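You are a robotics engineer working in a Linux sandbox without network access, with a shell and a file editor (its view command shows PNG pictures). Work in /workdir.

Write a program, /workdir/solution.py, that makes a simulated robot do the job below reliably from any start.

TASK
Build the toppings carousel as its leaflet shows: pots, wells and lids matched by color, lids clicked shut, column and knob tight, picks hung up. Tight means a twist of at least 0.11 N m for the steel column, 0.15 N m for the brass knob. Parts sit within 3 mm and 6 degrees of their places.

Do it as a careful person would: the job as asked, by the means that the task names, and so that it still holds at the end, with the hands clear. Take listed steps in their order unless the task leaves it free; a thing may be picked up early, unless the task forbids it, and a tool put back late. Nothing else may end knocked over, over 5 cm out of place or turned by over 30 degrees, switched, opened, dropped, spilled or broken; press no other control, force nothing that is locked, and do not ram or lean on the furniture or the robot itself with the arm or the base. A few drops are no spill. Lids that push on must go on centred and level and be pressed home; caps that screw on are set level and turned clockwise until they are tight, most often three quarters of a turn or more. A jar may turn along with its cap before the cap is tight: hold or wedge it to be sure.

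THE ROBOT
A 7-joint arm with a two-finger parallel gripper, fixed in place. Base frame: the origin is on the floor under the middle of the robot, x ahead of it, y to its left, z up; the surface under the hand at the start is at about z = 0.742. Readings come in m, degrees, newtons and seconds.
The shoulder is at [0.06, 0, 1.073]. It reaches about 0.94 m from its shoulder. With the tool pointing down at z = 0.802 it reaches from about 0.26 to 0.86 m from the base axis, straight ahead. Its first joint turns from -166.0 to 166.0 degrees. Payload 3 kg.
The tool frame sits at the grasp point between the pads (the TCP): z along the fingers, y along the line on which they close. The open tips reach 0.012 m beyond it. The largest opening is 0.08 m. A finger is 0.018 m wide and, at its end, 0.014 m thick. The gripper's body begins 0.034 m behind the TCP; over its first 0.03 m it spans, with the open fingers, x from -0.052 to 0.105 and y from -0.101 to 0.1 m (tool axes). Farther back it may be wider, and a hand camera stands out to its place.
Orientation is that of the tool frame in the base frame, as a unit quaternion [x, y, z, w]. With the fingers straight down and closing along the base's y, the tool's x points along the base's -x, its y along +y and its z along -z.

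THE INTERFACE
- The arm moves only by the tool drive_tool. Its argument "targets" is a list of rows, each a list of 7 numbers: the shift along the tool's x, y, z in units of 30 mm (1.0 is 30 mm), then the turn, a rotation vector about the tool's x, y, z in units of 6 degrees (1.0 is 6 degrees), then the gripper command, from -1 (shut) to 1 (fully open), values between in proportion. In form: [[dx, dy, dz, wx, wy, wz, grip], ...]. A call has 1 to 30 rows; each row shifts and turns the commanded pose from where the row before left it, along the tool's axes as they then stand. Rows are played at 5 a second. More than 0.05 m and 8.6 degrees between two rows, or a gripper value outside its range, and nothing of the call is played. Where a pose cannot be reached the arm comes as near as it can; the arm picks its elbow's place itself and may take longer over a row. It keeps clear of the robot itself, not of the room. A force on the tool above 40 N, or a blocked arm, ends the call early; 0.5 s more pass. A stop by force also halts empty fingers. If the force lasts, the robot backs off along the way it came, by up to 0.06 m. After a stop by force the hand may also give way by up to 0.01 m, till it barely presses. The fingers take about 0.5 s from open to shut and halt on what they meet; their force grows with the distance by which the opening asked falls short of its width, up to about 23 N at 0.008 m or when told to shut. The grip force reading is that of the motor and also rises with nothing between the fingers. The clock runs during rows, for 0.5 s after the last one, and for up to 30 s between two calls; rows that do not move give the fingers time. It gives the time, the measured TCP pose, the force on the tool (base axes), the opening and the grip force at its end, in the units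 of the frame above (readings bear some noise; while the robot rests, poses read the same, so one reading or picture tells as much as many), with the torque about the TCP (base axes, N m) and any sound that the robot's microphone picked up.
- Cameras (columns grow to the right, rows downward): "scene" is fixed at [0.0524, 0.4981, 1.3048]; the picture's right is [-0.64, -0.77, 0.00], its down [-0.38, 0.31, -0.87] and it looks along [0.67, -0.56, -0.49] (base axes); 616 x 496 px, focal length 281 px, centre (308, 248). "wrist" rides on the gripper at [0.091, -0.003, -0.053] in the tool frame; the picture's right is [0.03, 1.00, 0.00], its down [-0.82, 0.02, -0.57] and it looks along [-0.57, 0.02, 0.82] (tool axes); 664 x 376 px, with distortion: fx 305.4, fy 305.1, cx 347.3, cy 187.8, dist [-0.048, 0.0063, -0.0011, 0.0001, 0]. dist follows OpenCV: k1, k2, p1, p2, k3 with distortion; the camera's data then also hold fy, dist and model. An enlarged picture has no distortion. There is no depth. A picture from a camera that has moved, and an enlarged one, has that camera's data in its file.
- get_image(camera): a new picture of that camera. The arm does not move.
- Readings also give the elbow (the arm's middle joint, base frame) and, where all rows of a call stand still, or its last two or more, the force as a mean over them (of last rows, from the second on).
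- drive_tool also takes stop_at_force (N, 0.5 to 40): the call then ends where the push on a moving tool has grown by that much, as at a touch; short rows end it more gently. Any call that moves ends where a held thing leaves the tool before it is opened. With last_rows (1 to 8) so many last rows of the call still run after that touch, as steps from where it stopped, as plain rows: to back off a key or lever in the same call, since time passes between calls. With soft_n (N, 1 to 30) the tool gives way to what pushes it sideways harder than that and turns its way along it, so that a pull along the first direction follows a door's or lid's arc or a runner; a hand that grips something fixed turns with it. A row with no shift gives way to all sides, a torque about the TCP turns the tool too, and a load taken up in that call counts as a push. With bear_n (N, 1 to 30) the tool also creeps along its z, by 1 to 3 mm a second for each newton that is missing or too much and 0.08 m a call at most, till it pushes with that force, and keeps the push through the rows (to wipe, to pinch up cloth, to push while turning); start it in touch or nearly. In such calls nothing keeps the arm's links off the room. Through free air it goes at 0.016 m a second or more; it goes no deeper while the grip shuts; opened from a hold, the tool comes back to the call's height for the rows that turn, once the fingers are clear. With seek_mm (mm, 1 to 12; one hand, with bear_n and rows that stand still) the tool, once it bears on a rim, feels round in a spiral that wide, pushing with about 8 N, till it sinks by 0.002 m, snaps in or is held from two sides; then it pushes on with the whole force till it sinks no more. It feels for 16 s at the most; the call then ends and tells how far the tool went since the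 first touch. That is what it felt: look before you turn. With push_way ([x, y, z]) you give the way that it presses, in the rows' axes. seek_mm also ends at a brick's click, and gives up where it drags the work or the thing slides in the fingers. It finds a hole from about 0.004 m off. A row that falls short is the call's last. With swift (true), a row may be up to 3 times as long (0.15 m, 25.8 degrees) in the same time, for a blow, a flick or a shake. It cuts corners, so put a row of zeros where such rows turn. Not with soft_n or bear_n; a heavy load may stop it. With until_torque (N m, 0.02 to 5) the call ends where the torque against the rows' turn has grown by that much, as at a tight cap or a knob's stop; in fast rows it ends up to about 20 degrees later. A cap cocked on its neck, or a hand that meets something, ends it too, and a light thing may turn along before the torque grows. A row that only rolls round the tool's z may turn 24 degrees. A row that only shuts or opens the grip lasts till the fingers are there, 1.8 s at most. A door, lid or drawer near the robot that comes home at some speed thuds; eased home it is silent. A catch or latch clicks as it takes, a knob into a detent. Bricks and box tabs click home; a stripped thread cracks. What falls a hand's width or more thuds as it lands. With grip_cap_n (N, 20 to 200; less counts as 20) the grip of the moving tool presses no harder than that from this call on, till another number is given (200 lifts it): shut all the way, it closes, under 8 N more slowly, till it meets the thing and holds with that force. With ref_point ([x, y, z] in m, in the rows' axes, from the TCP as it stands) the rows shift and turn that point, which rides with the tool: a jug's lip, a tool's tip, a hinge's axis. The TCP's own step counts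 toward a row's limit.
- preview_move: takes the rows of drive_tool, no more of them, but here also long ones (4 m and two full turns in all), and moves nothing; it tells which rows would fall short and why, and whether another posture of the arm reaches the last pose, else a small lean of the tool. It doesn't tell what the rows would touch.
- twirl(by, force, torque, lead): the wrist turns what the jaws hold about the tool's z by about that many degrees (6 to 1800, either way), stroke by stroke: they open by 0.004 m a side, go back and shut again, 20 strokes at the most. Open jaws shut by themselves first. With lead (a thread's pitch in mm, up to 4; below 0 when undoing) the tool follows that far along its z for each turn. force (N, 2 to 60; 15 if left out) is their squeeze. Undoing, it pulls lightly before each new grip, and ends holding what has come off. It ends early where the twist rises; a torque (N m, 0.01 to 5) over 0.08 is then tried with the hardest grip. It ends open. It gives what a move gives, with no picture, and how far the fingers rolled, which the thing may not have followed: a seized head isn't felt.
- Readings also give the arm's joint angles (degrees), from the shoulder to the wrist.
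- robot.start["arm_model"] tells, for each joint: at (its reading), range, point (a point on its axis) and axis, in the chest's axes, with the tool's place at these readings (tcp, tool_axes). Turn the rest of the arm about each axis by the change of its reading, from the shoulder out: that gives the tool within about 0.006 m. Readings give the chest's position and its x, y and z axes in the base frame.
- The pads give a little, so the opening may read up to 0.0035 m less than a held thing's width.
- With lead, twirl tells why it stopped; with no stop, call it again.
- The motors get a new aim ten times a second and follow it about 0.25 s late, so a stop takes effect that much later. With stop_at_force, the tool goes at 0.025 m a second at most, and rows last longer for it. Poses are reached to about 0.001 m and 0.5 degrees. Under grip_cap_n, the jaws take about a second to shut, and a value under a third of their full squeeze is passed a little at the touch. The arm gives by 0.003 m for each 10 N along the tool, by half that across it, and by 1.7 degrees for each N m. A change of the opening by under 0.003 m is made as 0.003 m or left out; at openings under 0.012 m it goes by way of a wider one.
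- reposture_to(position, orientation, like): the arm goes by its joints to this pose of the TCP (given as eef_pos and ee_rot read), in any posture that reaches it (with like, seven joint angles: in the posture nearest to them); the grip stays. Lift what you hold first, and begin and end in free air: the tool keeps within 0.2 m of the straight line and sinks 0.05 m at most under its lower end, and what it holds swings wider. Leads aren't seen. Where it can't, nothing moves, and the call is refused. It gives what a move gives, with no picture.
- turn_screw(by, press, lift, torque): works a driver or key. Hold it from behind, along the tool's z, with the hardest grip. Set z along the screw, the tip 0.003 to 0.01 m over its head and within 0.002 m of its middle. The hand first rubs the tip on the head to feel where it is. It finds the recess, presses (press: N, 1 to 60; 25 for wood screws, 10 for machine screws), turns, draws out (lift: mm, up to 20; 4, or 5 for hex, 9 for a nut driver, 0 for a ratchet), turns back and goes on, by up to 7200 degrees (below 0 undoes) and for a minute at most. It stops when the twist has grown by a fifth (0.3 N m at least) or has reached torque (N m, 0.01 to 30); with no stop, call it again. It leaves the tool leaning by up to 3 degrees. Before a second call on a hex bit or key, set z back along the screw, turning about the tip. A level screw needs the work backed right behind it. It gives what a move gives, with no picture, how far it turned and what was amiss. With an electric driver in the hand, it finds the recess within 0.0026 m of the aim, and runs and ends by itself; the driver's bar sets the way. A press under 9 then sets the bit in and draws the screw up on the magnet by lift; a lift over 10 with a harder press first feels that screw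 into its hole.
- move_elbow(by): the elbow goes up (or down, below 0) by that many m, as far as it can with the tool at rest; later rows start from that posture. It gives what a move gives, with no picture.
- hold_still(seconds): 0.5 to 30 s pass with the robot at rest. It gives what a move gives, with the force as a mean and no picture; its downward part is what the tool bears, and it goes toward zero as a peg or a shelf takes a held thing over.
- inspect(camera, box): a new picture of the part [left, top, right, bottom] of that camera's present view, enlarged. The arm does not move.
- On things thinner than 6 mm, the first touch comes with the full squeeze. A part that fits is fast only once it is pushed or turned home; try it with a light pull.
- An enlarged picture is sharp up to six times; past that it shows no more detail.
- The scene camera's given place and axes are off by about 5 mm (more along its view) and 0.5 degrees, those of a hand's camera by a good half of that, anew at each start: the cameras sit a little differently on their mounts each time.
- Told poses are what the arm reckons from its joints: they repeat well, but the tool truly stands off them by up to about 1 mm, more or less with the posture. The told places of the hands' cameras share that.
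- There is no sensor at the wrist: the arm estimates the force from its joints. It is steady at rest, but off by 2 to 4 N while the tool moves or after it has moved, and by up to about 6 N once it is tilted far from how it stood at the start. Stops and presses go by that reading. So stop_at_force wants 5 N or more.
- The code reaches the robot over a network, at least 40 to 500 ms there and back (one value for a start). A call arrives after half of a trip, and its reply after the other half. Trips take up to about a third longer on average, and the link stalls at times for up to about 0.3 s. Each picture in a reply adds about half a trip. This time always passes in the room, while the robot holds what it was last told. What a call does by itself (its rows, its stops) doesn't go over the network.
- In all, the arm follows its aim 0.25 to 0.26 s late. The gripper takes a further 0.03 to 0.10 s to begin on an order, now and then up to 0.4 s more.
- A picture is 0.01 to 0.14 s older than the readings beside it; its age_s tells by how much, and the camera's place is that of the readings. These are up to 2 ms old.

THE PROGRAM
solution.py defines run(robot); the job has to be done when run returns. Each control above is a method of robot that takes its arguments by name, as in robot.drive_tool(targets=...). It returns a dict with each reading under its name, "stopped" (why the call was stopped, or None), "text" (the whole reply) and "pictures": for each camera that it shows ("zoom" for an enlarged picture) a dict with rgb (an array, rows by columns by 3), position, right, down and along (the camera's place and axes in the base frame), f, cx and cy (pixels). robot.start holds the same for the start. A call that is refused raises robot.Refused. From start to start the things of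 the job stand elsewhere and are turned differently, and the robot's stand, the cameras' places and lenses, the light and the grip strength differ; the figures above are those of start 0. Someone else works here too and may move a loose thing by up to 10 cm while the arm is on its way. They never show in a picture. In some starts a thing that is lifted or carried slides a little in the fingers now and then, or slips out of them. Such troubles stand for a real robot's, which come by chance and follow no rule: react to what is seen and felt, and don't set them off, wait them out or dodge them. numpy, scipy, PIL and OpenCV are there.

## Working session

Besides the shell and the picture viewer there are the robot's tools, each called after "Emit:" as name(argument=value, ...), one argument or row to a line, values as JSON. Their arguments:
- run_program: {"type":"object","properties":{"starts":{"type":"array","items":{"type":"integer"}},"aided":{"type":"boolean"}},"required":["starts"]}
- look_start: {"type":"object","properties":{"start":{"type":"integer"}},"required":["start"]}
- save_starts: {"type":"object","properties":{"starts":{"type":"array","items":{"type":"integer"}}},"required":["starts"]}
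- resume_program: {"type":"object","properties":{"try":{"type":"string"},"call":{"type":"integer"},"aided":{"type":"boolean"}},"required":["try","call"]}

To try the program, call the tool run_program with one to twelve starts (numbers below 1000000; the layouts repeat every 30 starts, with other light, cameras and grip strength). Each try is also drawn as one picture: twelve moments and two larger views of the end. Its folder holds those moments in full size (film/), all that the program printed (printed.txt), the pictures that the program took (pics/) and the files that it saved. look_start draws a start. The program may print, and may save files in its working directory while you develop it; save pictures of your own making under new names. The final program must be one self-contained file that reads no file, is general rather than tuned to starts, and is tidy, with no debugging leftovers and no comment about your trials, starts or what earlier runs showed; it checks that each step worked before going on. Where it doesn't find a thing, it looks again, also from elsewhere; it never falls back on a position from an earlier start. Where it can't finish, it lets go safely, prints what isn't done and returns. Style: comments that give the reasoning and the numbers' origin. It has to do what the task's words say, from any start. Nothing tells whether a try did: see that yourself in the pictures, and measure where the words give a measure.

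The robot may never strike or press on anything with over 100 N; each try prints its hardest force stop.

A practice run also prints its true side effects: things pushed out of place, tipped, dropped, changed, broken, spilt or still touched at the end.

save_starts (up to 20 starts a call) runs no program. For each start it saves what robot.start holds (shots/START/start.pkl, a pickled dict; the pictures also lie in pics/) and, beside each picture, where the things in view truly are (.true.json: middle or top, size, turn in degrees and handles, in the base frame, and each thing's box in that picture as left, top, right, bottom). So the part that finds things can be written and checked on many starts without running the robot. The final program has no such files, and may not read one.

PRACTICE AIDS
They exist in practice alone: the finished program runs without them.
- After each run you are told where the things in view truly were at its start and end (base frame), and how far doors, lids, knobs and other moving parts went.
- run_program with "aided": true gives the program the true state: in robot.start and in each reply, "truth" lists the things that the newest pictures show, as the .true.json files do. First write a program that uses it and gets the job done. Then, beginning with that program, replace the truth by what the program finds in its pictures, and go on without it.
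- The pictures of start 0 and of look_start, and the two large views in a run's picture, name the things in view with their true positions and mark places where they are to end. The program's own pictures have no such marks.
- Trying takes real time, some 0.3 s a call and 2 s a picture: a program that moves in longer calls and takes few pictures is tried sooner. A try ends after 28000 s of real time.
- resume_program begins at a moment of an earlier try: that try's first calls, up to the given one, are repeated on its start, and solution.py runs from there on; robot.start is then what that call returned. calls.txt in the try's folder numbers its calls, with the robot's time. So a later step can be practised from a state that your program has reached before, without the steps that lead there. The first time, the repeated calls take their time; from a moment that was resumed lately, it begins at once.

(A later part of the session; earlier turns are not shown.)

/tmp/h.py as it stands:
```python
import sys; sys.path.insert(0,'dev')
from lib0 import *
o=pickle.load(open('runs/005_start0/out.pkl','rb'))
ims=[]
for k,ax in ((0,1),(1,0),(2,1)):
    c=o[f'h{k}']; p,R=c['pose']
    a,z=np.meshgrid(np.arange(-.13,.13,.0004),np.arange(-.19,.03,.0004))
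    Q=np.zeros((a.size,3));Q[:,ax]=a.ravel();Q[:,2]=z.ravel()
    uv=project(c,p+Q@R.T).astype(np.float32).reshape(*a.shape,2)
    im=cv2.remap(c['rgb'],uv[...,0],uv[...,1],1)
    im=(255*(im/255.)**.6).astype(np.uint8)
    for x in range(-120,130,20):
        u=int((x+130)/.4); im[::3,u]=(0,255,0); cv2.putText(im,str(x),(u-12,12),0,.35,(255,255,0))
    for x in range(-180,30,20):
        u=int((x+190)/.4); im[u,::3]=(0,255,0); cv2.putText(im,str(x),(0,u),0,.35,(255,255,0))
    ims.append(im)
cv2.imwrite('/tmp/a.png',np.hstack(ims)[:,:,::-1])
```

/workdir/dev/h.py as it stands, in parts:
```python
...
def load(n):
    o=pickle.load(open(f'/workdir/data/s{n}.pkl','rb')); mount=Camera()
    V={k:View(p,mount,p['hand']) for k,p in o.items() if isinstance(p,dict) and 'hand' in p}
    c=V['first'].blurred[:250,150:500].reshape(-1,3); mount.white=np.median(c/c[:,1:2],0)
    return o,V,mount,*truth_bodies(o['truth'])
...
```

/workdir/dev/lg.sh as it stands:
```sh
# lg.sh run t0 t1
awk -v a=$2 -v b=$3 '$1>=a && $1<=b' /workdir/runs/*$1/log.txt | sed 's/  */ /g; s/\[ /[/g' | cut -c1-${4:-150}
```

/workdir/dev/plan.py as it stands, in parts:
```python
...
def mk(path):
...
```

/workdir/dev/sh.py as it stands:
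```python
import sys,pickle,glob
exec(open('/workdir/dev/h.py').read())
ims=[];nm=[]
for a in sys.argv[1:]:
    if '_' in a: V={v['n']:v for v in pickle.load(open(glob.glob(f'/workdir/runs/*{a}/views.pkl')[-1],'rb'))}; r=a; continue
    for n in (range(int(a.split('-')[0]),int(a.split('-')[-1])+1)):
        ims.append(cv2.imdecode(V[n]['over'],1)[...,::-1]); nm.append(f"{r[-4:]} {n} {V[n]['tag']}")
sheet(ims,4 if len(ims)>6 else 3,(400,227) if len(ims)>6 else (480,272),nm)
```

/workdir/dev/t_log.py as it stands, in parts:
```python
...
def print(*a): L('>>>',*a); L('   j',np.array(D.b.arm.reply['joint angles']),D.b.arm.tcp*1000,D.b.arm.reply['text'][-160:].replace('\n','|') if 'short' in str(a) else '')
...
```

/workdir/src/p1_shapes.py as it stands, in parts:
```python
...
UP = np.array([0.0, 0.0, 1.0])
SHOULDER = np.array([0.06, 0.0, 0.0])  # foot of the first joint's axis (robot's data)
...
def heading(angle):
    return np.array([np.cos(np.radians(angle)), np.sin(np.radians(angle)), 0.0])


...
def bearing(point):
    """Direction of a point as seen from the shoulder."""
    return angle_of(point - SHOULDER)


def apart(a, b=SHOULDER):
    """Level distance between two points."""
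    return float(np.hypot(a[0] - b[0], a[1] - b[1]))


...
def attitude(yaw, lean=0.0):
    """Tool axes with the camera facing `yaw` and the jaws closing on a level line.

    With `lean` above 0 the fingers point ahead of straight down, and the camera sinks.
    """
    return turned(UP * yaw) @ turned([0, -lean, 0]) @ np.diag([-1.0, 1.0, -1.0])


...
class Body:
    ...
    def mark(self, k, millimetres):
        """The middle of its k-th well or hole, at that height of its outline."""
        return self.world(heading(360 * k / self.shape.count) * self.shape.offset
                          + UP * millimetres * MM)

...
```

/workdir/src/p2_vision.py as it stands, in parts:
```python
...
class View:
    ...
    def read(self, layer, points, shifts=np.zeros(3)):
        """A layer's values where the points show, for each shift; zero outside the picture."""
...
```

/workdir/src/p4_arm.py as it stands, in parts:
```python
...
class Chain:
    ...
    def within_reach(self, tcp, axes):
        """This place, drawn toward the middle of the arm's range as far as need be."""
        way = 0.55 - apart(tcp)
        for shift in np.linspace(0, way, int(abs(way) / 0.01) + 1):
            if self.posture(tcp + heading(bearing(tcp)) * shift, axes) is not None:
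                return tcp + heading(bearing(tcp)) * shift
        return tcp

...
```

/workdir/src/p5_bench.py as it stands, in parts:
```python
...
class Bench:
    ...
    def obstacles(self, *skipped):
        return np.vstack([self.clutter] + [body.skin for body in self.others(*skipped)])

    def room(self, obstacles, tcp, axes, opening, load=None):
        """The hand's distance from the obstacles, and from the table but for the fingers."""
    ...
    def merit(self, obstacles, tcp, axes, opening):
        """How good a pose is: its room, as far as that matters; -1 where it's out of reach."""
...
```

```bash
cd /workdir && cat dev/plan.py dev/map.py; ls runs/030_start133 runs/030_start141; ls runs | tail -20
```

```text
"""kinematic dry run of the planning on saved states"""
exec(open('/workdir/dev/h.py').read())
class Rob:
    Refused=KeyError
def mk(path):
    S=pickle.load(open(path,'rb')); r=Rob(); r.start=S['start'] or pickle.load(open(path[:path.rfind('/')]+'/state1.pkl','rb'))['start']
    b=Builder(r)
    for k in('table','scale','heights','top','clutter','built','slots','last_at'): setattr(b,k,S[k])
    b.parts={n:Body(*v) for n,v in S['parts'].items()}; b.log=[]; arm=b.arm
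    b.chart()
    def follow(poses,pace,**k):
        for i,(p,a) in enumerate(poses):
            j=arm.chain.posture(p,a)
            if j is None: b.log.append('!reach%d/%d %s r%.2f y%.0f'%(i,len(poses),b.built[-1],apart(p),wrapped(yaw_of(a)-bearing(p),45))) if not b.log or not b.log[-1].startswith('!reach') else 0
            else: arm.joints=j
            if len(poses)>4:
                ob=b.obstacles()
                rm=min(b.room(ob,arm.tcp+(p-arm.tcp)*s,arm.axes@turned(turn_of(arm.axes.T@a)*s),arm.opening) for s in(.25,.5,.75,1))
                if rm<.002: b.log.append('!room%d/%d:%.0f'%(i,len(poses),rm*1000))
            arm.tcp,arm.axes=arm.aim=p,a
        return ''
    arm.follow=follow; arm.askew=0
    def take(name):
        body=b.parts[name]; m,yaw,lean=b.choose_grasp(body,b.obstacles(name))
        if m<SCANT: raise Unreachable('no way '+name+' r%.2f'%apart(body.foot))
        if m<AMPLE or lean not in(0,15): b.log.append('%s L%d(%.0f) r%.2f'%(name,lean,m*1000,apart(body.foot)))
        tcp,axes=b.grasp_pose(body,yaw,lean); arm.width=arm.opening=b.opening_for(body)
        b.travel(at_height(tcp,body.span[1]+TIP+.048),axes); arm.move(tcp,axes)
        b.held,b.load=name,replace(b.parts.pop(name).in_frame(tcp,axes),kind=kind_of(name)); arm.width=b.opening_for(body,0); arm.opening=arm.width
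        arm.move(tcp+UP*(.056 if name in PICKS else .012))
    b.take=take; b.check_load=lambda:False; b.track=lambda *a:True
    pd=b.put_down
    def put(): n=b.held; pd(); b.log.append('put %s %.0f'%(n,b.parts[n].tilt))
    b.put_down=put
    def drag(): b.log.append('drag'); t=b.parts['turntable']; b.parts['turntable']=t.shifted(-heading(bearing(t.foot))*.035)
    b.drag_turntable=drag
    return b
def step(b,name,rng):
    if name=='turntable': b.clear_ground()
    b.fetch(name); m,_,sh=b.choose_way_in(name)
    if m<AMPLE or name in PICKS and sh: b.log.append('%s in(%.0f,%d)'%(name,m*1000,sh))
    yaw,short=b.line_up(name); b.arm.move(*b.carrying(b.home(name).up(short),yaw)); b.release()
    b.parts[name]=b.home(name).spun(rng.uniform(0,360)); b.built.append(name)
    if name=='turntable': b.slots.update(zip(POTS,range(5)))
    b.arm.opening=b.arm.width=WIDEST; b.face(b.home(name).middle,.26,np.clip(wrapped(yaw_of(b.arm.axes)-bearing(b.arm.tcp),45),-80,170))
if __name__=='__main__':
  for path in sorted(x for a in sys.argv[1:] for x in glob.glob(f'/workdir/runs/*{a}*/state1.pkl')):
    b=mk(path); rng=np.random.default_rng(0); t=time.time()
    try:
        for name in ORDER: step(b,name,rng)
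    except Trouble as e: b.log.append('FAIL '+str(e))
    print(path.split('/')[-2][4:],'%.0fs'%(time.time()-t),'; '.join(b.log)[:700],flush=True)
__name__='x'; exec(open('/workdir/dev/plan.py').read())
ims=[]
for a in sys.argv[1:]:
    run,name=a.split(':'); b=mk(glob.glob(f'/workdir/runs/*{run}/state1.pkl')[-1]); c=b.parts[name].foot; K=1300
    px=lambda p:(int(320-(p[1]-c[1])*K),int(240-(p[0]-c[0])*K))
    im=np.full((640,640,3),40,np.uint8)
    for i,j in np.argwhere((b.heights>.012)&(distances(c)<.4)):
        cv2.circle(im,px(PLAN[i,j]),4,cv2.applyColorMap(np.uint8([[min(255,b.heights[i,j]*1275)]]),cv2.COLORMAP_JET)[0,0,::-1].tolist(),-1)
    for n,o in b.parts.items():
        cv2.circle(im,px(o.foot),int(o.radius*K),(255,255,255),1); cv2.putText(im,n,px(o.foot),0,.4,(255,255,0))
    ims.append(im)
sheet(ims,min(len(ims),2),(560,560),sys.argv[1:])
runs/030_start133:
calls.txt
film
film.png
log.txt
pics
printed.txt
solution.py
state1.pkl
views.pkl

runs/030_start141:
calls.txt
film
film.png
log.txt
pics
printed.txt
solution.py
state1.pkl
views.pkl
026_start126
026_start127
026_start128
026_start129
026_start130
027_start126
028_start126
029_start126
030_start131
030_start132
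030_start133
030_start134
030_start135
030_start136
030_start137
030_start138
030_start139
030_start140
030_start141
030_start144
```

View /workdir/runs/030_start141/film.png

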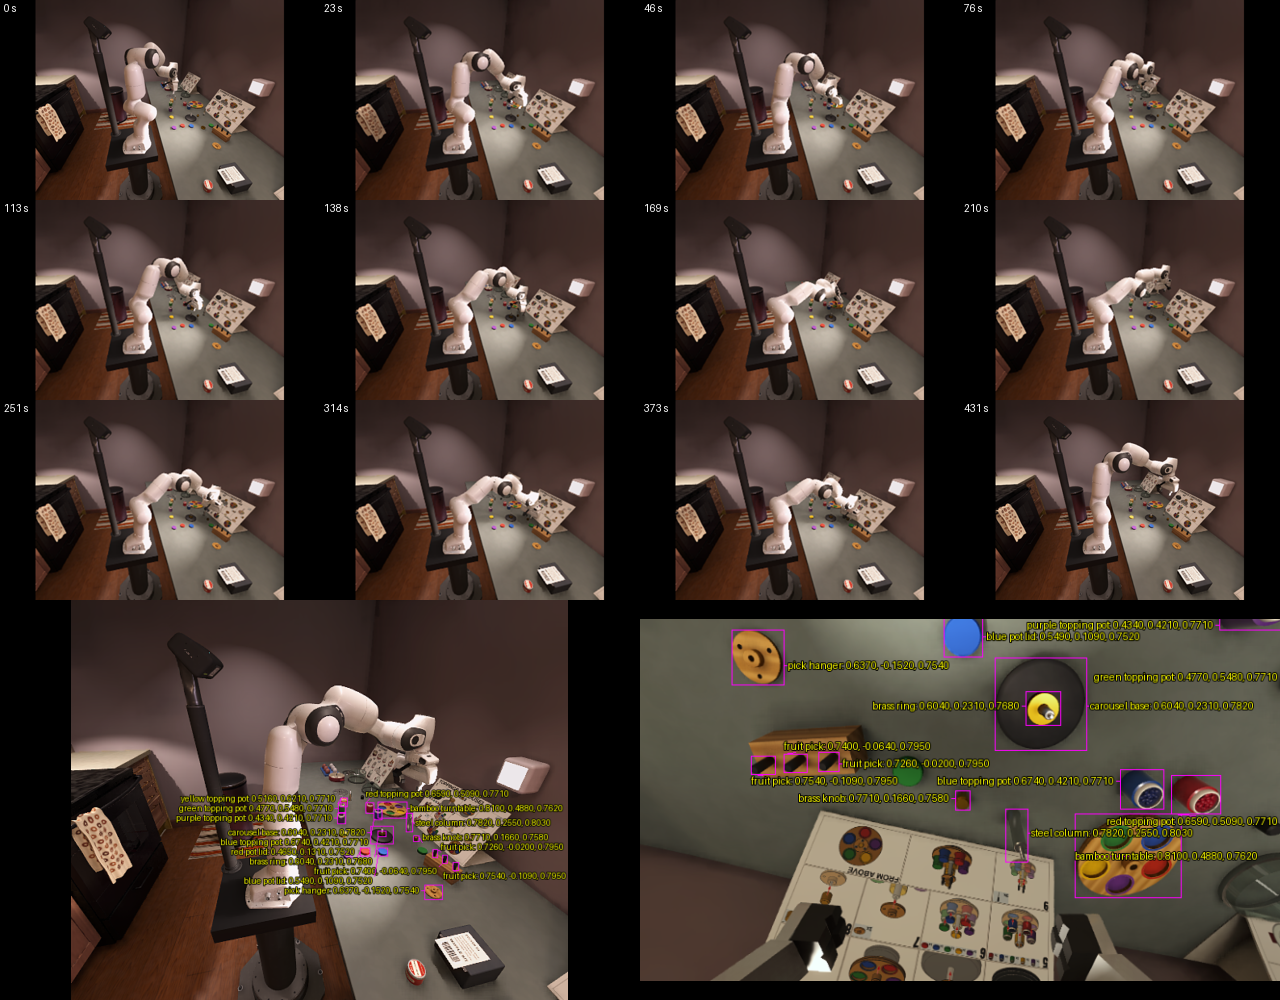

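View /workdir/runs/030_start133/film.png

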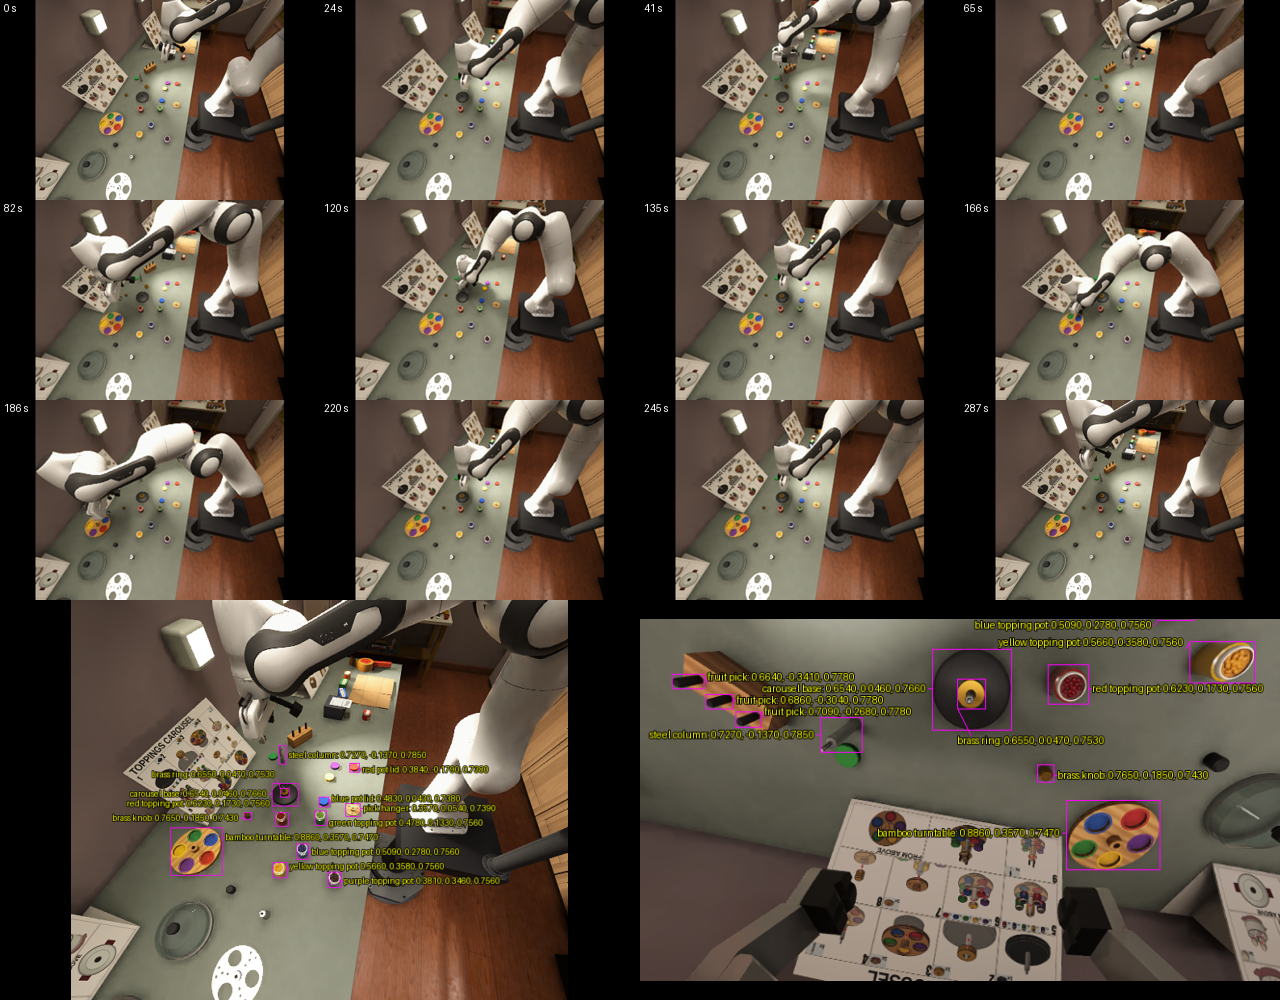

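```bash
cd /workdir && cat > /tmp/t1.py <<'E'
__name__='x'; exec(open('/workdir/dev/plan.py').read())
import re,collections
R=collections.defaultdict(list)
for p in sorted(glob.glob('runs/*/state1.pkl')):
    n=int(re.search(r'start(\d+)',p)[1]); S=pickle.load(open(p,'rb'))
    if 'turntable' in S['parts']: R[n%30].append('%d:%.3f'%(n,apart(S['parts']['turntable'][1])))
for k in sorted(R): print(k,*R[k][-4:],end=' | ')
print()
for run,pos in (('030_start133',(.8864,.3585)),('030_start141',(.8105,.4884)),('025_start119',None)):
    b=mk(f'runs/{run}/state1.pkl'); t=b.parts['turntable']
    if pos is None: pos=(SHOULDER+heading(bearing(t.foot))*.937)[:2]
    t=b.parts['turntable']=replace(t,foot=np.r_[pos,t.foot[2]]); arm=b.arm
    way=bearing(t.foot)+180; back=heading(way)
    well=min((t.mark(k,6.3) for k in range(5)),key=apart); print(run,'r',apart(t.foot),'well',apart(well),'table',b.table)
    for yaw,lean in ((way,-45),(way,-30),(way-180,30),(way-180,20),(way-180,10)):
        axes=attitude(yaw,lean); want=well+UP*.016+back*.011; h=arm.chain.within_reach(want,axes)
        print(' ',lean,'short %.0f'%(apart(h,want)*1000),[(round(1000*b.room(b.obstacles('turntable'),h+back*p,axes,0)),round(1000*b.merit(b.obstacles('turntable'),h+back*p,axes,0))) for p in(0,.025,.05)])
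E
python3 /tmp/t1.py
```

```text
0 120:0.756 | 1 61:0.798 91:0.798 121:0.799 | 2 62:0.774 92:0.774 122:0.774 122:0.774 | 3 63:0.829 123:0.831 | 4 64:0.840 124:0.839 | 5 65:0.833 95:0.834 125:0.835 | 6 96:0.814 126:0.814 | 7 127:0.769 | 8 98:0.843 128:0.845 128:0.846 | 9 69:0.804 129:0.803 | 10 70:0.742 130:0.742 | 11 101:0.816 131:0.816 | 12 102:0.843 132:0.843 | 13 103:0.805 133:0.805 | 14 104:0.813 134:0.813 | 15 105:0.864 135:0.864 | 16 76:0.864 136:0.862 | 17 107:0.867 137:0.867 | 18 108:0.772 138:0.771 | 19 109:0.853 139:0.852 | 20 80:0.754 140:0.754 | 21 81:0.894 141:0.894 | 22 112:0.722 | 23 113:0.869 | 24 114:0.811 114:0.811 144:0.812 | 25 85:0.884 115:0.884 | 26 86:0.800 116:0.801 | 27 87:0.867 | 28 88:0.881 | 29 119:0.876 119:0.876 | 
030_start133 r 0.9008103074454687 well 0.8516299369504777 table 0.7323103960075761
  -45 short 20 [(16, -1000), (16, -1), (16, -3)]
  -30 short 0 [(14, 11), (30, 11), (30, 11)]
  30 short 0 [(11, 11), (11, 11), (11, 11)]
  20 short 0 [(7, 7), (29, 14), (30, 14)]
  10 short 20 [(14, 14), (30, 14), (30, 14)]
030_start141 r 0.8954243742494393 well 0.8359214664635628 table 0.7459869922634613
  -45 short 0 [(-8, -1000), (-13, -1000), (-13, -1000)]
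  -30 short 0 [(-4, -5), (-5, -1000), (-8, -1000)]
  30 short 0 [(-4, -4), (-5, -1000), (-8, -1000)]
  20 short 0 [(-1, -1), (-3, -3), (-6, -1000)]
  10 short 0 [(3, 2), (1, 1), (-2, -3)]
025_start119 r 0.937 well 0.887281183356843 table 0.7405161905670435
  -45 short 0 [(13, -16), (-4, -1000), (-9, -1000)]
  -30 short 10 [(24, 10), (7, 5), (-7, -1000)]
  30 short 10 [(-5, -1000), (-12, -1000), (-8, -1000)]
  20 short 31 [(-8, -1000), (-8, -1000), (-4, -4)]
  10 short 51 [(1, 1), (1, 1), (1, 1)]
```

```bash
cd /workdir && for f in runs/0{1,2,3}*/log.txt; do awk -v f=$f '/NOTE L/{l=$3} /NOTE drag/{printf "%s drag\n", f} /take turntable/{if(l=="L30"||l=="L22"||l~/L-/){t=1;s=f" "l}} /take /{l=""} t&&/SLID/{s=s" S"$6} t&&/Mishap/{s=s" MISHAP"} t&&/DONE turntable/{print s;t=0}' $f; done | sed 's/runs\///; s/\/log.txt//; s/_start/:/' | tr '\n' ';'; echo; bash dev/lg.sh 030_start132 1184 1345 170 | grep -v ' c[0-9]* \| j '
```

```text
016:81 L-40 S1.7;018:64 L22 S1.3;018:76 L30 S8.8;018:85 L-40;018:87 L30 S2.8 S4.8;018:88 L-40;023:102 L22;023:105 L30;023:107 L30;025:109 L22 S1.7;025:113 L30;025:115 L-40;025:124 L22;025:128 L22;026:119 L30 S10.9;026:125 L22 S1.5 S0.9 S1.0;026:128 L22;030:132 L22;030:135 L30 S0.7 S0.7;030:136 L22;030:137 L30 S4.3;030:139 L22;
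1184 >>> Mishap: it slipped out of the fingers.
1195 sight turntable #161 sup 0.82 moved [-0.6 0.1] d255 err[1.2 0.2 1.4] tilt 0/0.0 yaw -127.0
1195 sight turntable #162 sup 0.83 moved [0. 0.] d255 err[1.3 0.2 1.4] tilt 0/0.0 yaw -127.0
1217 SURVEY knob [840.5 209.4 749.2] tilt 180 true ([0.84, 0.21, 0.748], 180) #163 #164 #165 #166
1217 grasp 6.1 [171. -48.]
1217 grasp 6.1 [171. -48.]
1247 sight knob #167 sup 0.66 moved [-1.8 0.6] d179 err[1.3 0.2 1.2] tilt 180/180.0 yaw 65.0
1252 sight knob #168 sup 0.73 moved [2. -0.1] d138 err[-0.7 0. 1.2] tilt 180/180.0 yaw 65.0
1256 NOTE L-48
1258 take knob #169 sup 0.90 [10.3 -0.3 -1.5] ax -132.0 sc 0.979
1258 NOTE put-knob106
1269 load knob #170 sup 0.71 [10.3 -0.3 -1.5] ax -132.0 err[-0.9 -0.3 0.3] tilt 106/105.8 yaw -11.0
1276 grasp 13.3 [85.1 -28. ]
1276 grasp 13.3 [85.1 -28. ]
1280 sight knob #171 sup 0.88 moved [-3.3 -4.7] d170 err[-0. -0.2 1.6] tilt 90/90.0 yaw -6.0
1286 sight knob #172 sup 0.78 moved [0.1 -0.4] d134 err[-0.4 -0.2 1.6] tilt 90/90.0 yaw -6.0
1290 NOTE L-28
1292 take knob #173 sup 0.86 [13.1 0.5 11.6] ax -61.9 sc 0.993
1292 NOTE put-knob90
1309 load knob #174 sup 0.81 [13.1 0.5 11.6] ax -61.9 err[-0.1 0. 1.4] tilt 90/89.9 yaw -5.0
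1321 grasp 11.2 [81.6 -28. ]
1321 grasp 11.2 [81.6 -28. ]
1324 sight knob #175 sup 0.84 moved [0.7 0.1] d171 err[0.1 0.1 1.6] tilt 90/90.0 yaw -6.0
1327 sight knob #176 sup 0.82 moved [-0.2 -0.8] d132 err[-0.7 0.3 1.6] tilt 90/90.0 yaw -6.0
1331 NOTE L-28
1333 take knob #177 sup 0.75 [13. 0.9 10.6] ax -62.0 sc 0.990
1333 NOTE put-knob90
```

```bash
cd /workdir && bash dev/lg.sh 030_start137 1870 2045 170 | grep -v ' j '; echo; bash dev/lg.sh 030_start144 1415 1450 170 | grep -v ' j '; echo; bash dev/lg.sh 030_start134 1180 1276 170 | grep -v ' j '; echo;  bash dev/lg.sh 030_start135 195 305 170 | grep -v ' j '
```

```text
1870 take third pick #216 sup 0.43 [-0.2 0.2 73.8] ax -0.3 sc 0.998
1870 way 5.5 (60, 0)
1870 way 5.5 (60, 0)
1875 c859 [657.8 166.6 965.8] w24.8 F [-0.2 -0.6 -1.5] thud 
1875 NOTE DROP157
1878 >>> Mishap: it slipped out of the fingers.
1883 sight turntable #217 sup 0.88 moved [-0.5 0. ] d249 err[0.6 0.6 0.2] tilt 0/0.0 yaw -73.0
1883 sight turntable #218 sup 0.86 moved [0.1 -0. ] d249 err[0.7 0.6 0.2] tilt 0/0.0 yaw -73.0
1906 SURVEY third pick [690.8 145.4 742. ] tilt 88 true ([0.691, 0.145, 0.742], 90) #219 #220 #221 #222
1906 grasp 3.8 [138.3 -20. ]
1906 grasp 3.8 [138.3 -20. ]
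1913 sight third pick #223 sup 0.76 moved [0.7 -0.5] d150 err[-0.4 -0.1 -0. ] tilt 90/88.0 yaw -132.0
1920 sight third pick #224 sup 0.75 moved [0.3 -0.4] d112 err[-0.9 0.2 -0. ] tilt 90/88.0 yaw -132.0
1923 NOTE L-20
1926 take third pick #225 sup 0.76 [68.3 1.1 37.3] ax -67.9 sc 0.993
1926 way 7.3 (60, 0)
1926 way 7.3 (60, 0)
1931 c886 [593.5 208.9 946.2] w23.8 F [-0.1 -0.3 -1.1] thud 
1931 NOTE DROP81
1934 >>> Mishap: it slipped out of the fingers.
1939 sight turntable #226 sup 0.87 moved [0.3 0. ] d249 err[1. 0.4 0.2] tilt 0/0.0 yaw -73.0
1939 sight turntable #227 sup 0.86 moved [0.1 -0.1] d249 err[1. 0.3 0.2] tilt 0/0.0 yaw -73.0
1944 sight turntable #228 sup 0.90 moved [0.1 -0. ] d355 err[1.1 0.3 0.2] tilt 0/0.0 yaw -73.0
1944 sight third pick #229 NONE sup 0.09 moved [0. 0.] d256 err[-38.4 -0.8 -0.4] tilt 0/0.0 yaw 109.0
1951 sight turntable #230 sup 0.88 moved [-0. 0.] d350 err[0.3 -1.1 0.2] tilt 0/0.0 yaw -73.0
1951 sight third pick #231 NONE sup 0.11 moved [0. 0.] d256 err[-0.9 38.4 -0.4] tilt 0/0.0 yaw 109.0
1975 SURVEY third pick not found true ([0.558, 0.267, 0.885], 0) #232 #233 #234 #235
2041 SURVEY third pick [761.8 46.4 742. ] tilt 88 true ([0.762, 0.046, 0.742], 90) #236 #237 #238 #239
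2041 grasp -1000.0 [237.3 32. ]
2041 grasp -1000.0 [237.3 32. ]
2041 grasp -1000.0 [237.3 32. ]
2041 >>> Mishap: no way to the third pick.

1416 take second pick #194 sup 0.39 [0. -0.1 77. ] ax 0.0 sc 1.000
1416 way 4.7 (174, 0)
1416 way 4.7 (174, 0)
1418 c776 [740.7 17.5 927.9] w25.2 F [1. -0.4 2.6] thud 
1418 NOTE DROP234
1421 >>> Mishap: it slipped out of the fingers.
1429 sight turntable #195 sup 0.84 moved [0. -0.3] d254 err[1.2 0.7 -0.6] tilt 0/0.0 yaw -149.0
1429 sight turntable #196 sup 0.83 moved [0. 0.] d254 err[1.2 0.7 -0.6] tilt 0/0.0 yaw -149.0
1449 SURVEY second pick [802.5 24.2 742.9] tilt 88 true ([0.802, 0.023, 0.743], 90) #197 #198 #199 #200
1449 grasp -1000.0 [299. 32.]
1449 grasp -1000.0 [299. 32.]
1449 grasp -1000.0 [299. 32.]
1449 >>> Mishap: no way to the second pick.

1181 take hanger #162 sup 0.85 [-0.4 0.2 18.4] ax 0.0 sc 0.996
1181 way 8.8 (324, 0)
1181 way 8.8 (324, 0)
1184 NOTE DROP82
1187 >>> Mishap: it slipped out of the fingers.
1191 sight turntable #163 sup 0.83 moved [-0.1 -0.2] d250 err[-0.5 0.6 1. ] tilt 0/0.0 yaw -56.0
1191 sight turntable #164 sup 0.83 moved [-0. -0.] d250 err[-0.5 0.6 1. ] tilt 0/0.0 yaw -56.0
1196 sight turntable #165 sup 0.87 moved [0.4 0.3] d355 err[-0. 0.8 1. ] tilt 0/0.0 yaw -56.0
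1196 sight hanger #166 NONE sup 0.10 moved [0. 0.] d258 err[3.3 124.5 150.3] tilt 180/0.0 yaw 160.0
1201 sight turntable #167 sup 0.88 moved [0.4 0. ] d354 err[0.7 -0.3 1. ] tilt 0/0.0 yaw -56.0
1201 sight hanger #168 NONE sup 0.09 moved [0. 0.] d257 err[124.4 -3.8 150.3] tilt 180/0.0 yaw 160.0
1223 SURVEY hanger [582. 8.3 751.3] tilt 180 true ([0.581, 0.008, 0.75], 180) #169 #170 #171 #172
1223 grasp 5.4 [336.9 -48. ]
1223 grasp 5.4 [336.9 -48. ]
1235 sight hanger #173 sup 0.88 moved [-0.3 -0.1] d166 err[0.6 0.5 1.3] tilt 180/180.0 yaw 160.0
1240 sight hanger #174 sup 0.76 moved [0.2 -0. ] d127 err[0.7 0.6 1.3] tilt 180/180.0 yaw 160.0
1241 c679 8 [594.6 3.1 773.4] w35.4 F [1.3 -0.3 2.7] touch 
1243 c680 8 [594.4 3.1 773.4] w35.4 F [0.6 -0.7 1.4] touch 
1243 >>> Mishap: the hand met something.
1252 sight turntable #175 sup 0.82 moved [-0.3 0. ] d249 err[0. 0.8 1. ] tilt 0/0.0 yaw -56.0
1252 sight turntable #176 sup 0.84 moved [-0.1 -0.1] d249 err[-0.1 0.8 1. ] tilt 0/0.0 yaw -56.0
1252 grasp 6.7 [336.9 -48. ]
1252 grasp 13.6 [324.9 -40. ]
1266 sight hanger #177 sup 0.86 moved [-0.4 -0.5] d164 err[0.5 0.1 1.3] tilt 180/180.0 yaw 160.0
1271 sight hanger #178 sup 0.80 moved [-0.1 -0.1] d125 err[0.6 -0. 1.3] tilt 180/180.0 yaw 160.0
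1273 c693 8 [590.4 1.3 773.6] w35.5 F [1.4 0. 1.8] touch 
1274 c694 8 [590.5 1.1 773.6] w35.5 F [1.5 0.7 1.7] touch 
1274 >>> Mishap: the hand met something.

 197 >>> Mishap: it slipped out of the fingers.
 204 sight turntable #21 sup 0.95 moved [0.3 0.1] d243 err[-0.9 -0.1 0.1] tilt 0/0.0 yaw 2.0
 204 sight turntable #22 sup 0.95 moved [0. -0.1] d243 err[-0.9 -0.3 0.1] tilt 0/0.0 yaw 2.0
 207 sight turntable #23 sup 0.95 moved [0.1 0.3] d311 err[-0.7 -0.1 0.1] tilt 0/0.0 yaw 2.0
 207 sight column #24 NONE sup 0.17 moved [0. 0.] d251 err[141.9 7.3 100.5] tilt 91/0.0 yaw -21.0
 212 sight turntable #25 sup 0.94 moved [-0.2 -0. ] d311 err[-0. 0.9 0.1] tilt 0/0.0 yaw 2.0
 212 sight column #26 NONE sup 0.07 moved [0. 0.] d251 err[7.2 -141.7 100.5] tilt 91/0.0 yaw -21.0
 232 SURVEY column not found true ([0.435, 0.147, 0.745], 91) #27 #28 #29 #30
 232 SURVEY green lid [376.8 178.7 741.7] tilt 0 true None #31 #32 #33 #34
 296 SURVEY column [484.9 620.2 788.3] tilt 0 true ([0.435, 0.147, 0.745], 91) #35 #36 #37 #38
 296 grasp 11.6 [403.6 0. ]
 296 grasp 11.6 [403.6 0. ]
 303 sight column #39 NONE sup 0.15 moved [0. 0.] d180 err[362.1 308.7 43.3] tilt 91/0.0 yaw -21.0
 303 >>> Mishap: the column is not where it was.
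```

```bash
cd /workdir && python3 dev/sh.py 030_start137 236-237 030_start144 197-198 030_start134 169 173-174 030_start135 27-30 030_start136 240
```

```text
(no output)
```

View /tmp/a.png

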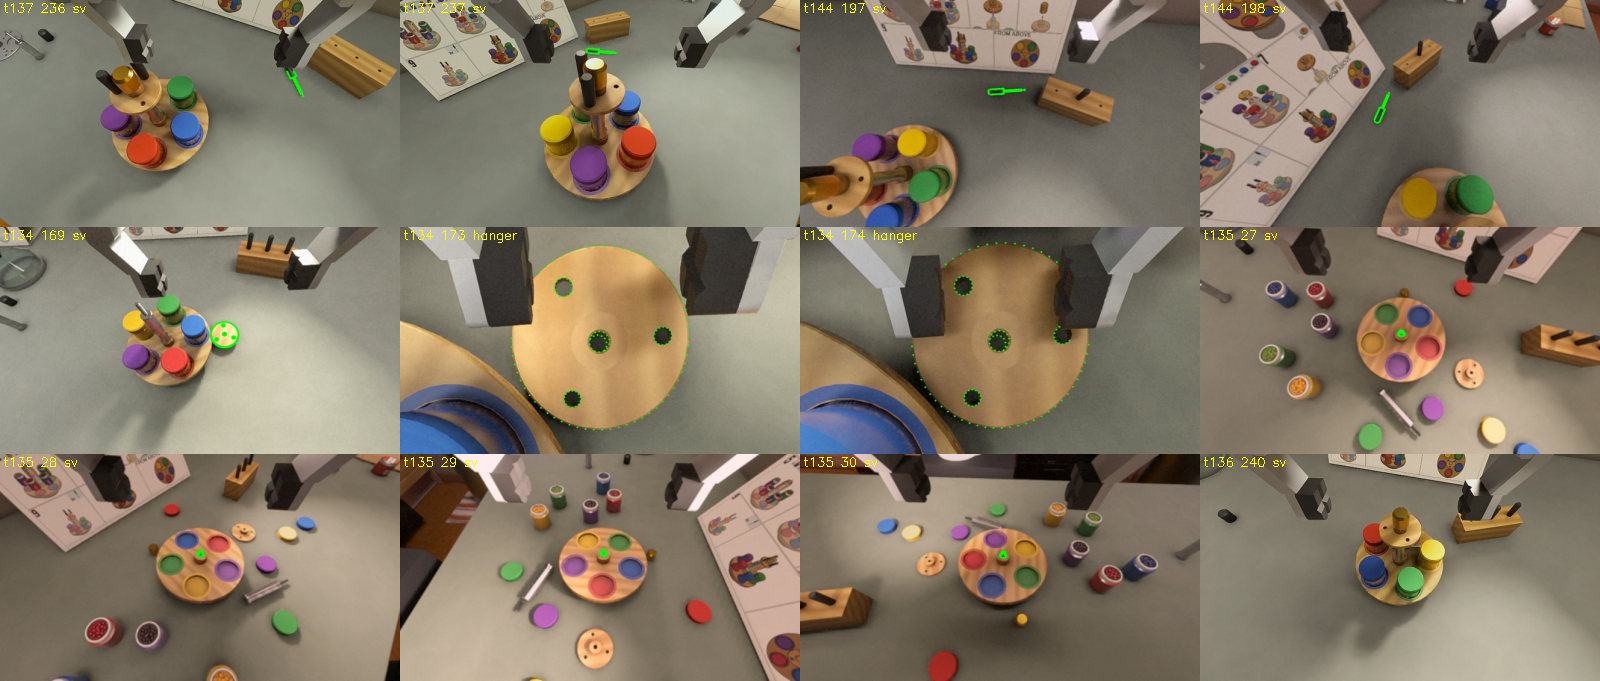

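```bash
cd /workdir && cat > dev/nat.py <<'E'
import glob,re,collections,sys
sl=collections.defaultdict(list); mv=collections.Counter(); takes=collections.Counter(); n=0
for f in sorted(glob.glob('runs/*/log.txt')):
    if int(f[5:8])<int(sys.argv[1]): continue
    L=open(f).read().split('\n'); held=None; drop=False; n+=1
    for i,l in enumerate(L):
        m=re.search(r' take (.*?) #',l)
        if m: held=m[1]; drop=False; takes[held.split()[-1]]+=1; t0=int(l[:5])
        if 'DROP' in l or 'FALL' in l: drop=True
        if 'slipped out' in l and not drop:
            s=next((x for x in L[i:i+40] if 'SURVEY '+held in x),'')
            sl[held.split()[-1]].append('%s+%ds:%s'%(f[5:-8].replace('_start',':'),int(l[:5])-t0,(re.search(r'\], (\d+)\)',s) or [0,'?'])[1]))
        m=re.search(r'Mishap: the (.*?) (is not where|moved)',l)
        if m: mv[m[1].split()[-1]]+=1
print(n,dict(takes)); [print(k,v) for k,v in sl.items()]; print(mv)
E
python3 dev/nat.py 10; cat src/p2_vision.py
```

```text
67 {'ring': 78, 'pot': 270, 'lid': 281, 'hanger': 58, 'knob': 141, 'turntable': 56, 'column': 88, 'pick': 84}
pick ['016:63+51s:?', '026:129+51s:?']
ring ['016:69+3s:0', '020:65+1s:0', '025:114+1s:0', '025:114+3s:0', '030:138+4s:0']
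column ['016:69+2s:0']
lid ['023:101+2s:?']
knob ['023:101+4s:180', '023:101+4s:90', '025:122+3s:90', '025:124+4s:0']
pot ['023:102+2s:?', '025:128+7s:75', '030:131+2s:90', '030:137+3s:90']
turntable ['030:141+3s:0']
Counter({'lid': 15, 'pot': 12, 'column': 11, 'hanger': 10, 'pick': 5, 'ring': 5, 'knob': 5, 'base': 4, 'turntable': 3})


# ---------------------------------------------------------------- seeing

class Camera:
    """What is learnt about the hand camera; older pictures gain from it too."""

    def __init__(self):
        self.mount = np.zeros(6)  # shift and turn off its told place, in its own axes
        self.white = np.ones(3, np.float32)  # the grey table's colour, to undo the colour cast


class View:
    """A picture without distortion, with the camera's place and the fingers' at the time."""

    def __init__(self, picture, camera, hand):
        self.rgb = np.asarray(picture["rgb"], np.uint8)
        self.told = np.asarray(picture["position"], float)
        self.told_axes = np.c_[picture["right"], picture["down"], picture["along"]]
        self.f = picture["f"]
        self.centre = np.array([picture["cx"], picture["cy"]]) - 0.5
        self.camera, self.hand = camera, hand
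        self.fields = {}

    @property
    def eye(self):
        return self.told + self.told_axes @ self.camera.mount[:3]

    def project(self, points, change=0.0):
        mount = self.camera.mount + change
        axes = self.told_axes @ turned(mount[3:])
        q = (points - self.told - self.told_axes @ mount[:3]) @ axes
        return self.centre + self.f * q[..., :2] / np.maximum(q[..., 2:], 1e-3)

    def within(self, uv, border=3):
        (u, v), (rows, columns) = uv.T, self.rgb.shape[:2]
        return (u > border) & (v > border) & (u < columns - 1 - border) & (v < rows - 1 - border)

    def pixel(self, point):
        """Size of a pixel at that point."""
        return max((point - self.told) @ self.told_axes[:, 2], 0.02) / self.f

    def read(self, layer, points, shifts=np.zeros(3)):
        """A layer's values where the points show, for each shift; zero outside the picture."""
        axes = self.told_axes @ turned(self.camera.mount[3:])
        x, y, z = (np.add.outer(shifts @ axis, (points - self.eye) @ axis) for axis in axes.T)
        z = self.f / np.maximum(z, 1e-3)
        columns, rows = (
            ((across * z + middle + 0.5) * (size / full) + 1).clip(0, size + 1).astype(int)
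            for across, middle, size, full
            in zip((x, y), self.centre, layer.shape[::-1], self.rgb.shape[1::-1]))
        return np.pad(layer, 1)[rows, columns]

    @cached_property
    def soft(self):
        """Square roots, so that edges in the shade count about as much as those in the light."""
        return cv2.GaussianBlur(np.sqrt(self.rgb.astype(np.float32) + 8), (0, 0), 0.9)

    @staticmethod
    def slopes(image):
        """Squared slope per pixel as a complex number, its angle twice the slope's direction."""
        slope = cv2.Sobel(image, cv2.CV_32F, 1, 0) + 1j * cv2.Sobel(image, cv2.CV_32F, 0, 1)
        return (slope * slope).sum(2) / 64

    @cached_property
    def grain(self):
        """The slope that mere noise gives: most of any picture is plain surface."""
        return float(np.sqrt(np.percentile(abs(self.slopes(self.soft))[::3, ::3], 35))) + 0.005

    def field(self, shrink):
        """Edge directions of the picture made smaller, of length 1 on any clear edge."""
        if shrink not in self.fields:
            image = cv2.resize(self.soft, None, fx=1 / shrink, fy=1 / shrink,
                               interpolation=cv2.INTER_AREA)
            slopes = self.slopes(image)
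            self.fields[shrink] = slopes / (abs(slopes) + (0.1 + 1.5 * self.grain) ** 2)
        return self.fields[shrink]

    @cached_property
    def blurred(self):
        return cv2.GaussianBlur(self.rgb.astype(np.float32), (0, 0), 1.3) + 1

    @cached_property
    def hsv(self):
        return cv2.split(cv2.cvtColor(self.blurred / self.camera.white, cv2.COLOR_RGB2HSV))

    @cached_property
    def bare(self):
        """Where a whole picture shows bare table: wide grey stretches without an edge."""
        slope = np.sqrt(abs(self.slopes(np.log(self.blurred + 12))))
        plain = (slope < 0.025 + 3 * np.percentile(slope, 30)) & (self.hsv[1] < 0.22)
        labels, _ = ndimage.label(ndimage.binary_opening(plain, np.ones((5, 5))))
        return (np.bincount(labels.ravel())[labels] > 0.05 * labels.size) & (labels > 0)

    @cached_property
    def painted(self):
        """For each paint, where the picture may show it."""
        hue, saturation, value = self.hsv
        level, pale = np.median(value), saturation < 0.25
        masks = {paint: ((hue - low) % 360 < high - low) & ~pale
                 for paint, (low, high) in HUES.items()}
        # Yellow, wood and brass burn out to white under a lamp.
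        masks["yellow"] |= pale & (value > 1.2 * level) & ~self.bare
        return {**masks, "black": value < 0.45 * level,
                "grey": pale & (value < 1.1 * level) & ~self.bare}

    def wears(self, body, paint):
        """The share of the body's near side that has this paint. Tops tell less: they glare,
        and a pot's shows its topping."""
        way = angle_of(body.local(self.eye))
        side = [heading(way + angle) * body.shape.radius * 0.85 + UP * height * MM
                for angle in (-35, 0, 35) for height in np.linspace(*CORES[body.kind], 3)]
        return self.read(self.painted[paint], body.world(np.array(side))).mean()

    def covered(self, bodies):
        """Where these bodies show, with a border for their blurred edges."""
        mask = np.zeros(self.rgb.shape[:2], np.uint8)
        for body in bodies:
            uv = self.project(body.skin)
            if self.within(uv).any():
                cv2.fillConvexPoly(mask, cv2.convexHull(uv.clip(-999, 1999).astype(np.int32)), 1)
        return cv2.dilate(mask, np.ones((11, 11), np.uint8)) > 0

    def shows(self, points):
        shown = self.within(self.project(points))
        shown[shown] = ~self.behind_fingers(points[shown])
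        return shown

    def behind_fingers(self, points):
        tcp, axes, width = self.hand
        eye = (self.eye - tcp) @ axes
        ray = (points - self.eye) @ axes + 1e-9
        hidden = np.zeros(len(points), bool)
        for box in finger_boxes(width):
            cuts = (box[:, None] - eye) / ray
            enter, leave = cuts.min(0).max(1), cuts.max(0).min(1)
            hidden |= (enter < leave) & (enter < 1) & (leave > 0)
        return hidden

    def edges(self, body, others=()):
        """The body's edge points that nothing hides (own axes), their pixels and normals."""
        local, tangents = body.shape.edges(body.local(self.eye))
        points = body.world(local)
        sight = self.eye - points
        sight /= np.linalg.norm(sight, axis=1)[:, None]
        shown = ~self.behind_fingers(points)
        for other in (body, *others):
            along = ((other.middle - points) * sight).sum(1)
            miss = np.linalg.norm(points + sight * along[:, None] - other.middle, axis=1)
            near = shown & (miss < other.bulk)
            if near.any():
                steps = along[near, None] + np.arange(-other.bulk, other.bulk, 1.5 * MM)
                ray = points[near, None] + sight[near, None] * steps[..., None]
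                shown[near] = ~(other.shape.holds(other.local(ray)) & (steps > MM)).any(1)
        uv = self.project(points[shown])
        way = self.project(body.world(local + 1e-4 * tangents)[shown]) - uv
        way /= np.linalg.norm(way, axis=1)[:, None] + 1e-12
        return local[shown], uv, np.c_[-way[:, 1], way[:, 0]]

    def likeness(self, body, shifts, step, others=()):
        """For each shift, how well the body's edges run along the picture's (-1 to 1)."""
        local, _, normals = self.edges(body, others)
        if len(local) < 12:
            return np.zeros(len(shifts))
        some = slice(None, None, 1 + len(local) // 160)
        field = self.field(max(1, round(step / self.pixel(body.middle))))
        found = self.read(field, body.world(local[some]), shifts)
        return (found @ (normals[some, 0] - 1j * normals[some, 1]) ** 2).real / found.shape[1]

    def match(self, body, others, reach):
        """Looks across each of the body's edges, up to `reach`, for an edge in the picture.

        Gives the points (own axes), the pixels found, the normals, and weights (0: none).
        """
        local, uv, normals = self.edges(body, others)
        keep = self.within(uv)
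        local, uv, normals = local[keep], uv[keep], normals[keep]
        if not len(uv):
            return local, uv, normals, np.zeros(0)
        reach = max(reach / self.pixel(body.middle), 1.5)
        steps = np.arange(-int(2 * reach) - 3, int(2 * reach) + 4) / 2
        line = uv[:, None] + normals[:, None] * steps[:, None]
        beside = 1.5 * np.c_[normals[:, 1], -normals[:, 0]][:, None]
        left, right = (cv2.remap(self.soft, (line + side).astype(np.float32), None,
                                 cv2.INTER_CUBIC, borderMode=cv2.BORDER_REPLICATE)
                       for side in (beside, -beside))
        across = np.linalg.norm((left + right)[:, 4:] - (left + right)[:, :-4], axis=2) / 4
        along = np.linalg.norm(left - right, axis=2)[:, 3:-3] / 3
        before, slope, after, steps = across[:, :-2], across[:, 1:-1], across[:, 2:], steps[3:-3]
        least = 0.03 + 1.5 * self.grain
        peaks = (slope >= before) & (slope > after) & (slope > least) & (along < 0.5 * slope)
        best = (peaks * np.sqrt(slope) * np.exp(-(steps / reach) ** 2)).argmax(1)
        pick = np.arange(len(uv)), best
        bend = np.minimum(before + after - 2 * slope, -1e-9)
        offset = steps[best] + np.clip((before - after) / bend / 4, -0.5, 0.5)[pick]
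        weight = peaks[pick] * np.minimum(slope[pick] / (4 * least), 1)
        return local, uv + normals * offset[:, None], normals, weight

    def support(self, body, others=(), crosswise=False):
        """The share of the body's edges that the picture shows within a pixel or 0.6 mm.
        With `crosswise`, only edges that run across the picture count."""
        local, found, normals, weight = self.match(body, others, 0.7 * MM)
        miss = np.linalg.norm(self.project(body.world(local)) - found, axis=1)
        near = np.exp(-(miss / max(1.2, 0.6 * MM / self.pixel(body.middle))) ** 4) * (weight > 0)
        if crosswise:
            near = near[abs(normals[:, 1]) > 0.6]
        return float(near.sum() / max(len(near), 10 if crosswise else 30))

    def offset(self, body, moved):
        """How far, at most, the edges of the moved body show beside the body's."""
        local, uv, normals = self.edges(body)
        across = ((self.project(moved.world(local)) - uv) * normals).sum(1)[self.within(uv)]
        return abs(across).max(initial=0) * self.pixel(body.middle)


def nudged(body, change):
    """The body shifted (0-2), turned about its middle (3-5) and grown (6)."""
    grown = replace(body, scale=body.scale * (1 + change[6]))
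    return grown.swung(turned(change[3:6]), body.middle).shifted(change[:3])


def fit(views, body, others=(), shift=(4, 4, 0), turn=None, size=0.0, mount=False,
        reaches=(2, 1.2, 0.7, 0.5)):
    """Moves the body till its edges lie on those in the views, by robust least squares.

    `shift` (mm), `turn` and `size` say how far it may be off (0: not at all); `reaches` (mm)
    how far to look for edges in each round. With `mount`, the camera's seat is fitted too.
    """
    if turn is None:
        turn = 0, 0, 10 * (body.shape.count > 1 or 20 < body.tilt < 160)
    doubt = np.r_[np.array(shift) * MM, turn, size,
                  np.repeat([4 * MM, 0.3], 3) * mount]  # the seat's error: task text
    units = np.diag(doubt)[doubt > 0]
    amounts = np.zeros(len(units))
    camera = views[0].camera
    seat = camera.mount
    for reach in reaches:
        now = nudged(body, amounts @ units)
        matches = [view.match(now, others, reach * MM) for view in views]
        # An edge is good to 0.7 pixels or 0.15 mm; neighbours err alike, so six count as one.
        noises = [max(0.7, 0.15 * MM / view.pixel(now.middle)) for view in views]
        weight = np.concatenate([match[3] for match in matches]) / 6

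        def misses(amounts):
            change = amounts @ units
            moved, off = nudged(body, change), seat + change[7:] - camera.mount
            return np.concatenate([
                ((view.project(moved.world(local), off) - found) * normals).sum(1) / noise
                for view, noise, (local, found, normals, _) in zip(views, noises, matches)])

        miss, probes = misses(amounts), np.eye(len(units))
        slope = np.array([misses(amounts + 1e-3 * probe) - miss for probe in probes]).T / 1e-3
        step = np.zeros(len(units))
        for _ in range(6):
            trust = weight / (1 + ((miss + slope @ step) / (2.5 * reach)) ** 2)
            step = -np.linalg.solve(slope.T * trust @ slope + probes,
                                    slope.T * trust @ miss + amounts)
        amounts = amounts + step
        camera.mount = seat + (amounts @ units)[7:]
    return nudged(body, amounts @ units)


def snap(views, bodies, shifts, step, others=()):
    """Of these bodies, each tried at all shifts (`step` apart), the one most like the views."""
    scores = np.mean([[view.likeness(body, shifts, step, others) for body in bodies]
                      for view in views], 0)
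    which, where = np.unravel_index(scores.argmax(), scores.shape)
    return bodies[which].shifted(shifts[where]), scores.max()


def slid(view, load, others, pushed):
    """A held body as the view shows it: unmoved, slid along its axis or, if something has
    pushed it, swung between the pads.

    Only crosswise edges tell, as the camera sits in the plane in which it can move. Light and
    background alone shift them by up to 1.5 mm, so the simpler story wins unless it clearly fails.
    """
    swings = [load.swung(turned([0, angle, 0]), load.pivot) for angle in range(-30, 31, 3)]
    along = np.outer(np.arange(-15, 15.5, 0.5) * MM, load.axis)
    best = view.support(load, others, crosswise=True)
    for bodies, turn in (([load], 0.2), (swings, 3))[:1 + pushed]:
        guess = fit([view], snap([view], bodies, along, MM, others)[0], others,
                    shift=(0.5, 0.2, 1), turn=(0.3, turn, 0.3))
        support = view.support(guess, others, crosswise=True)
        if support > best + 0.25 and view.offset(load, guess) > 1.5 * MM:
            load = guess
        best = max(best, support)
    return load


def spins(body, step=1.5 * MM):
    """The body in all turns about its axis that put its wells or holes `step` apart."""
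    if body.shape.count == 1:
        return [body]
    half = 180 / body.shape.count
    return [body.spun(a) for a in np.arange(-half, half, np.degrees(step / body.shape.offset))]
```

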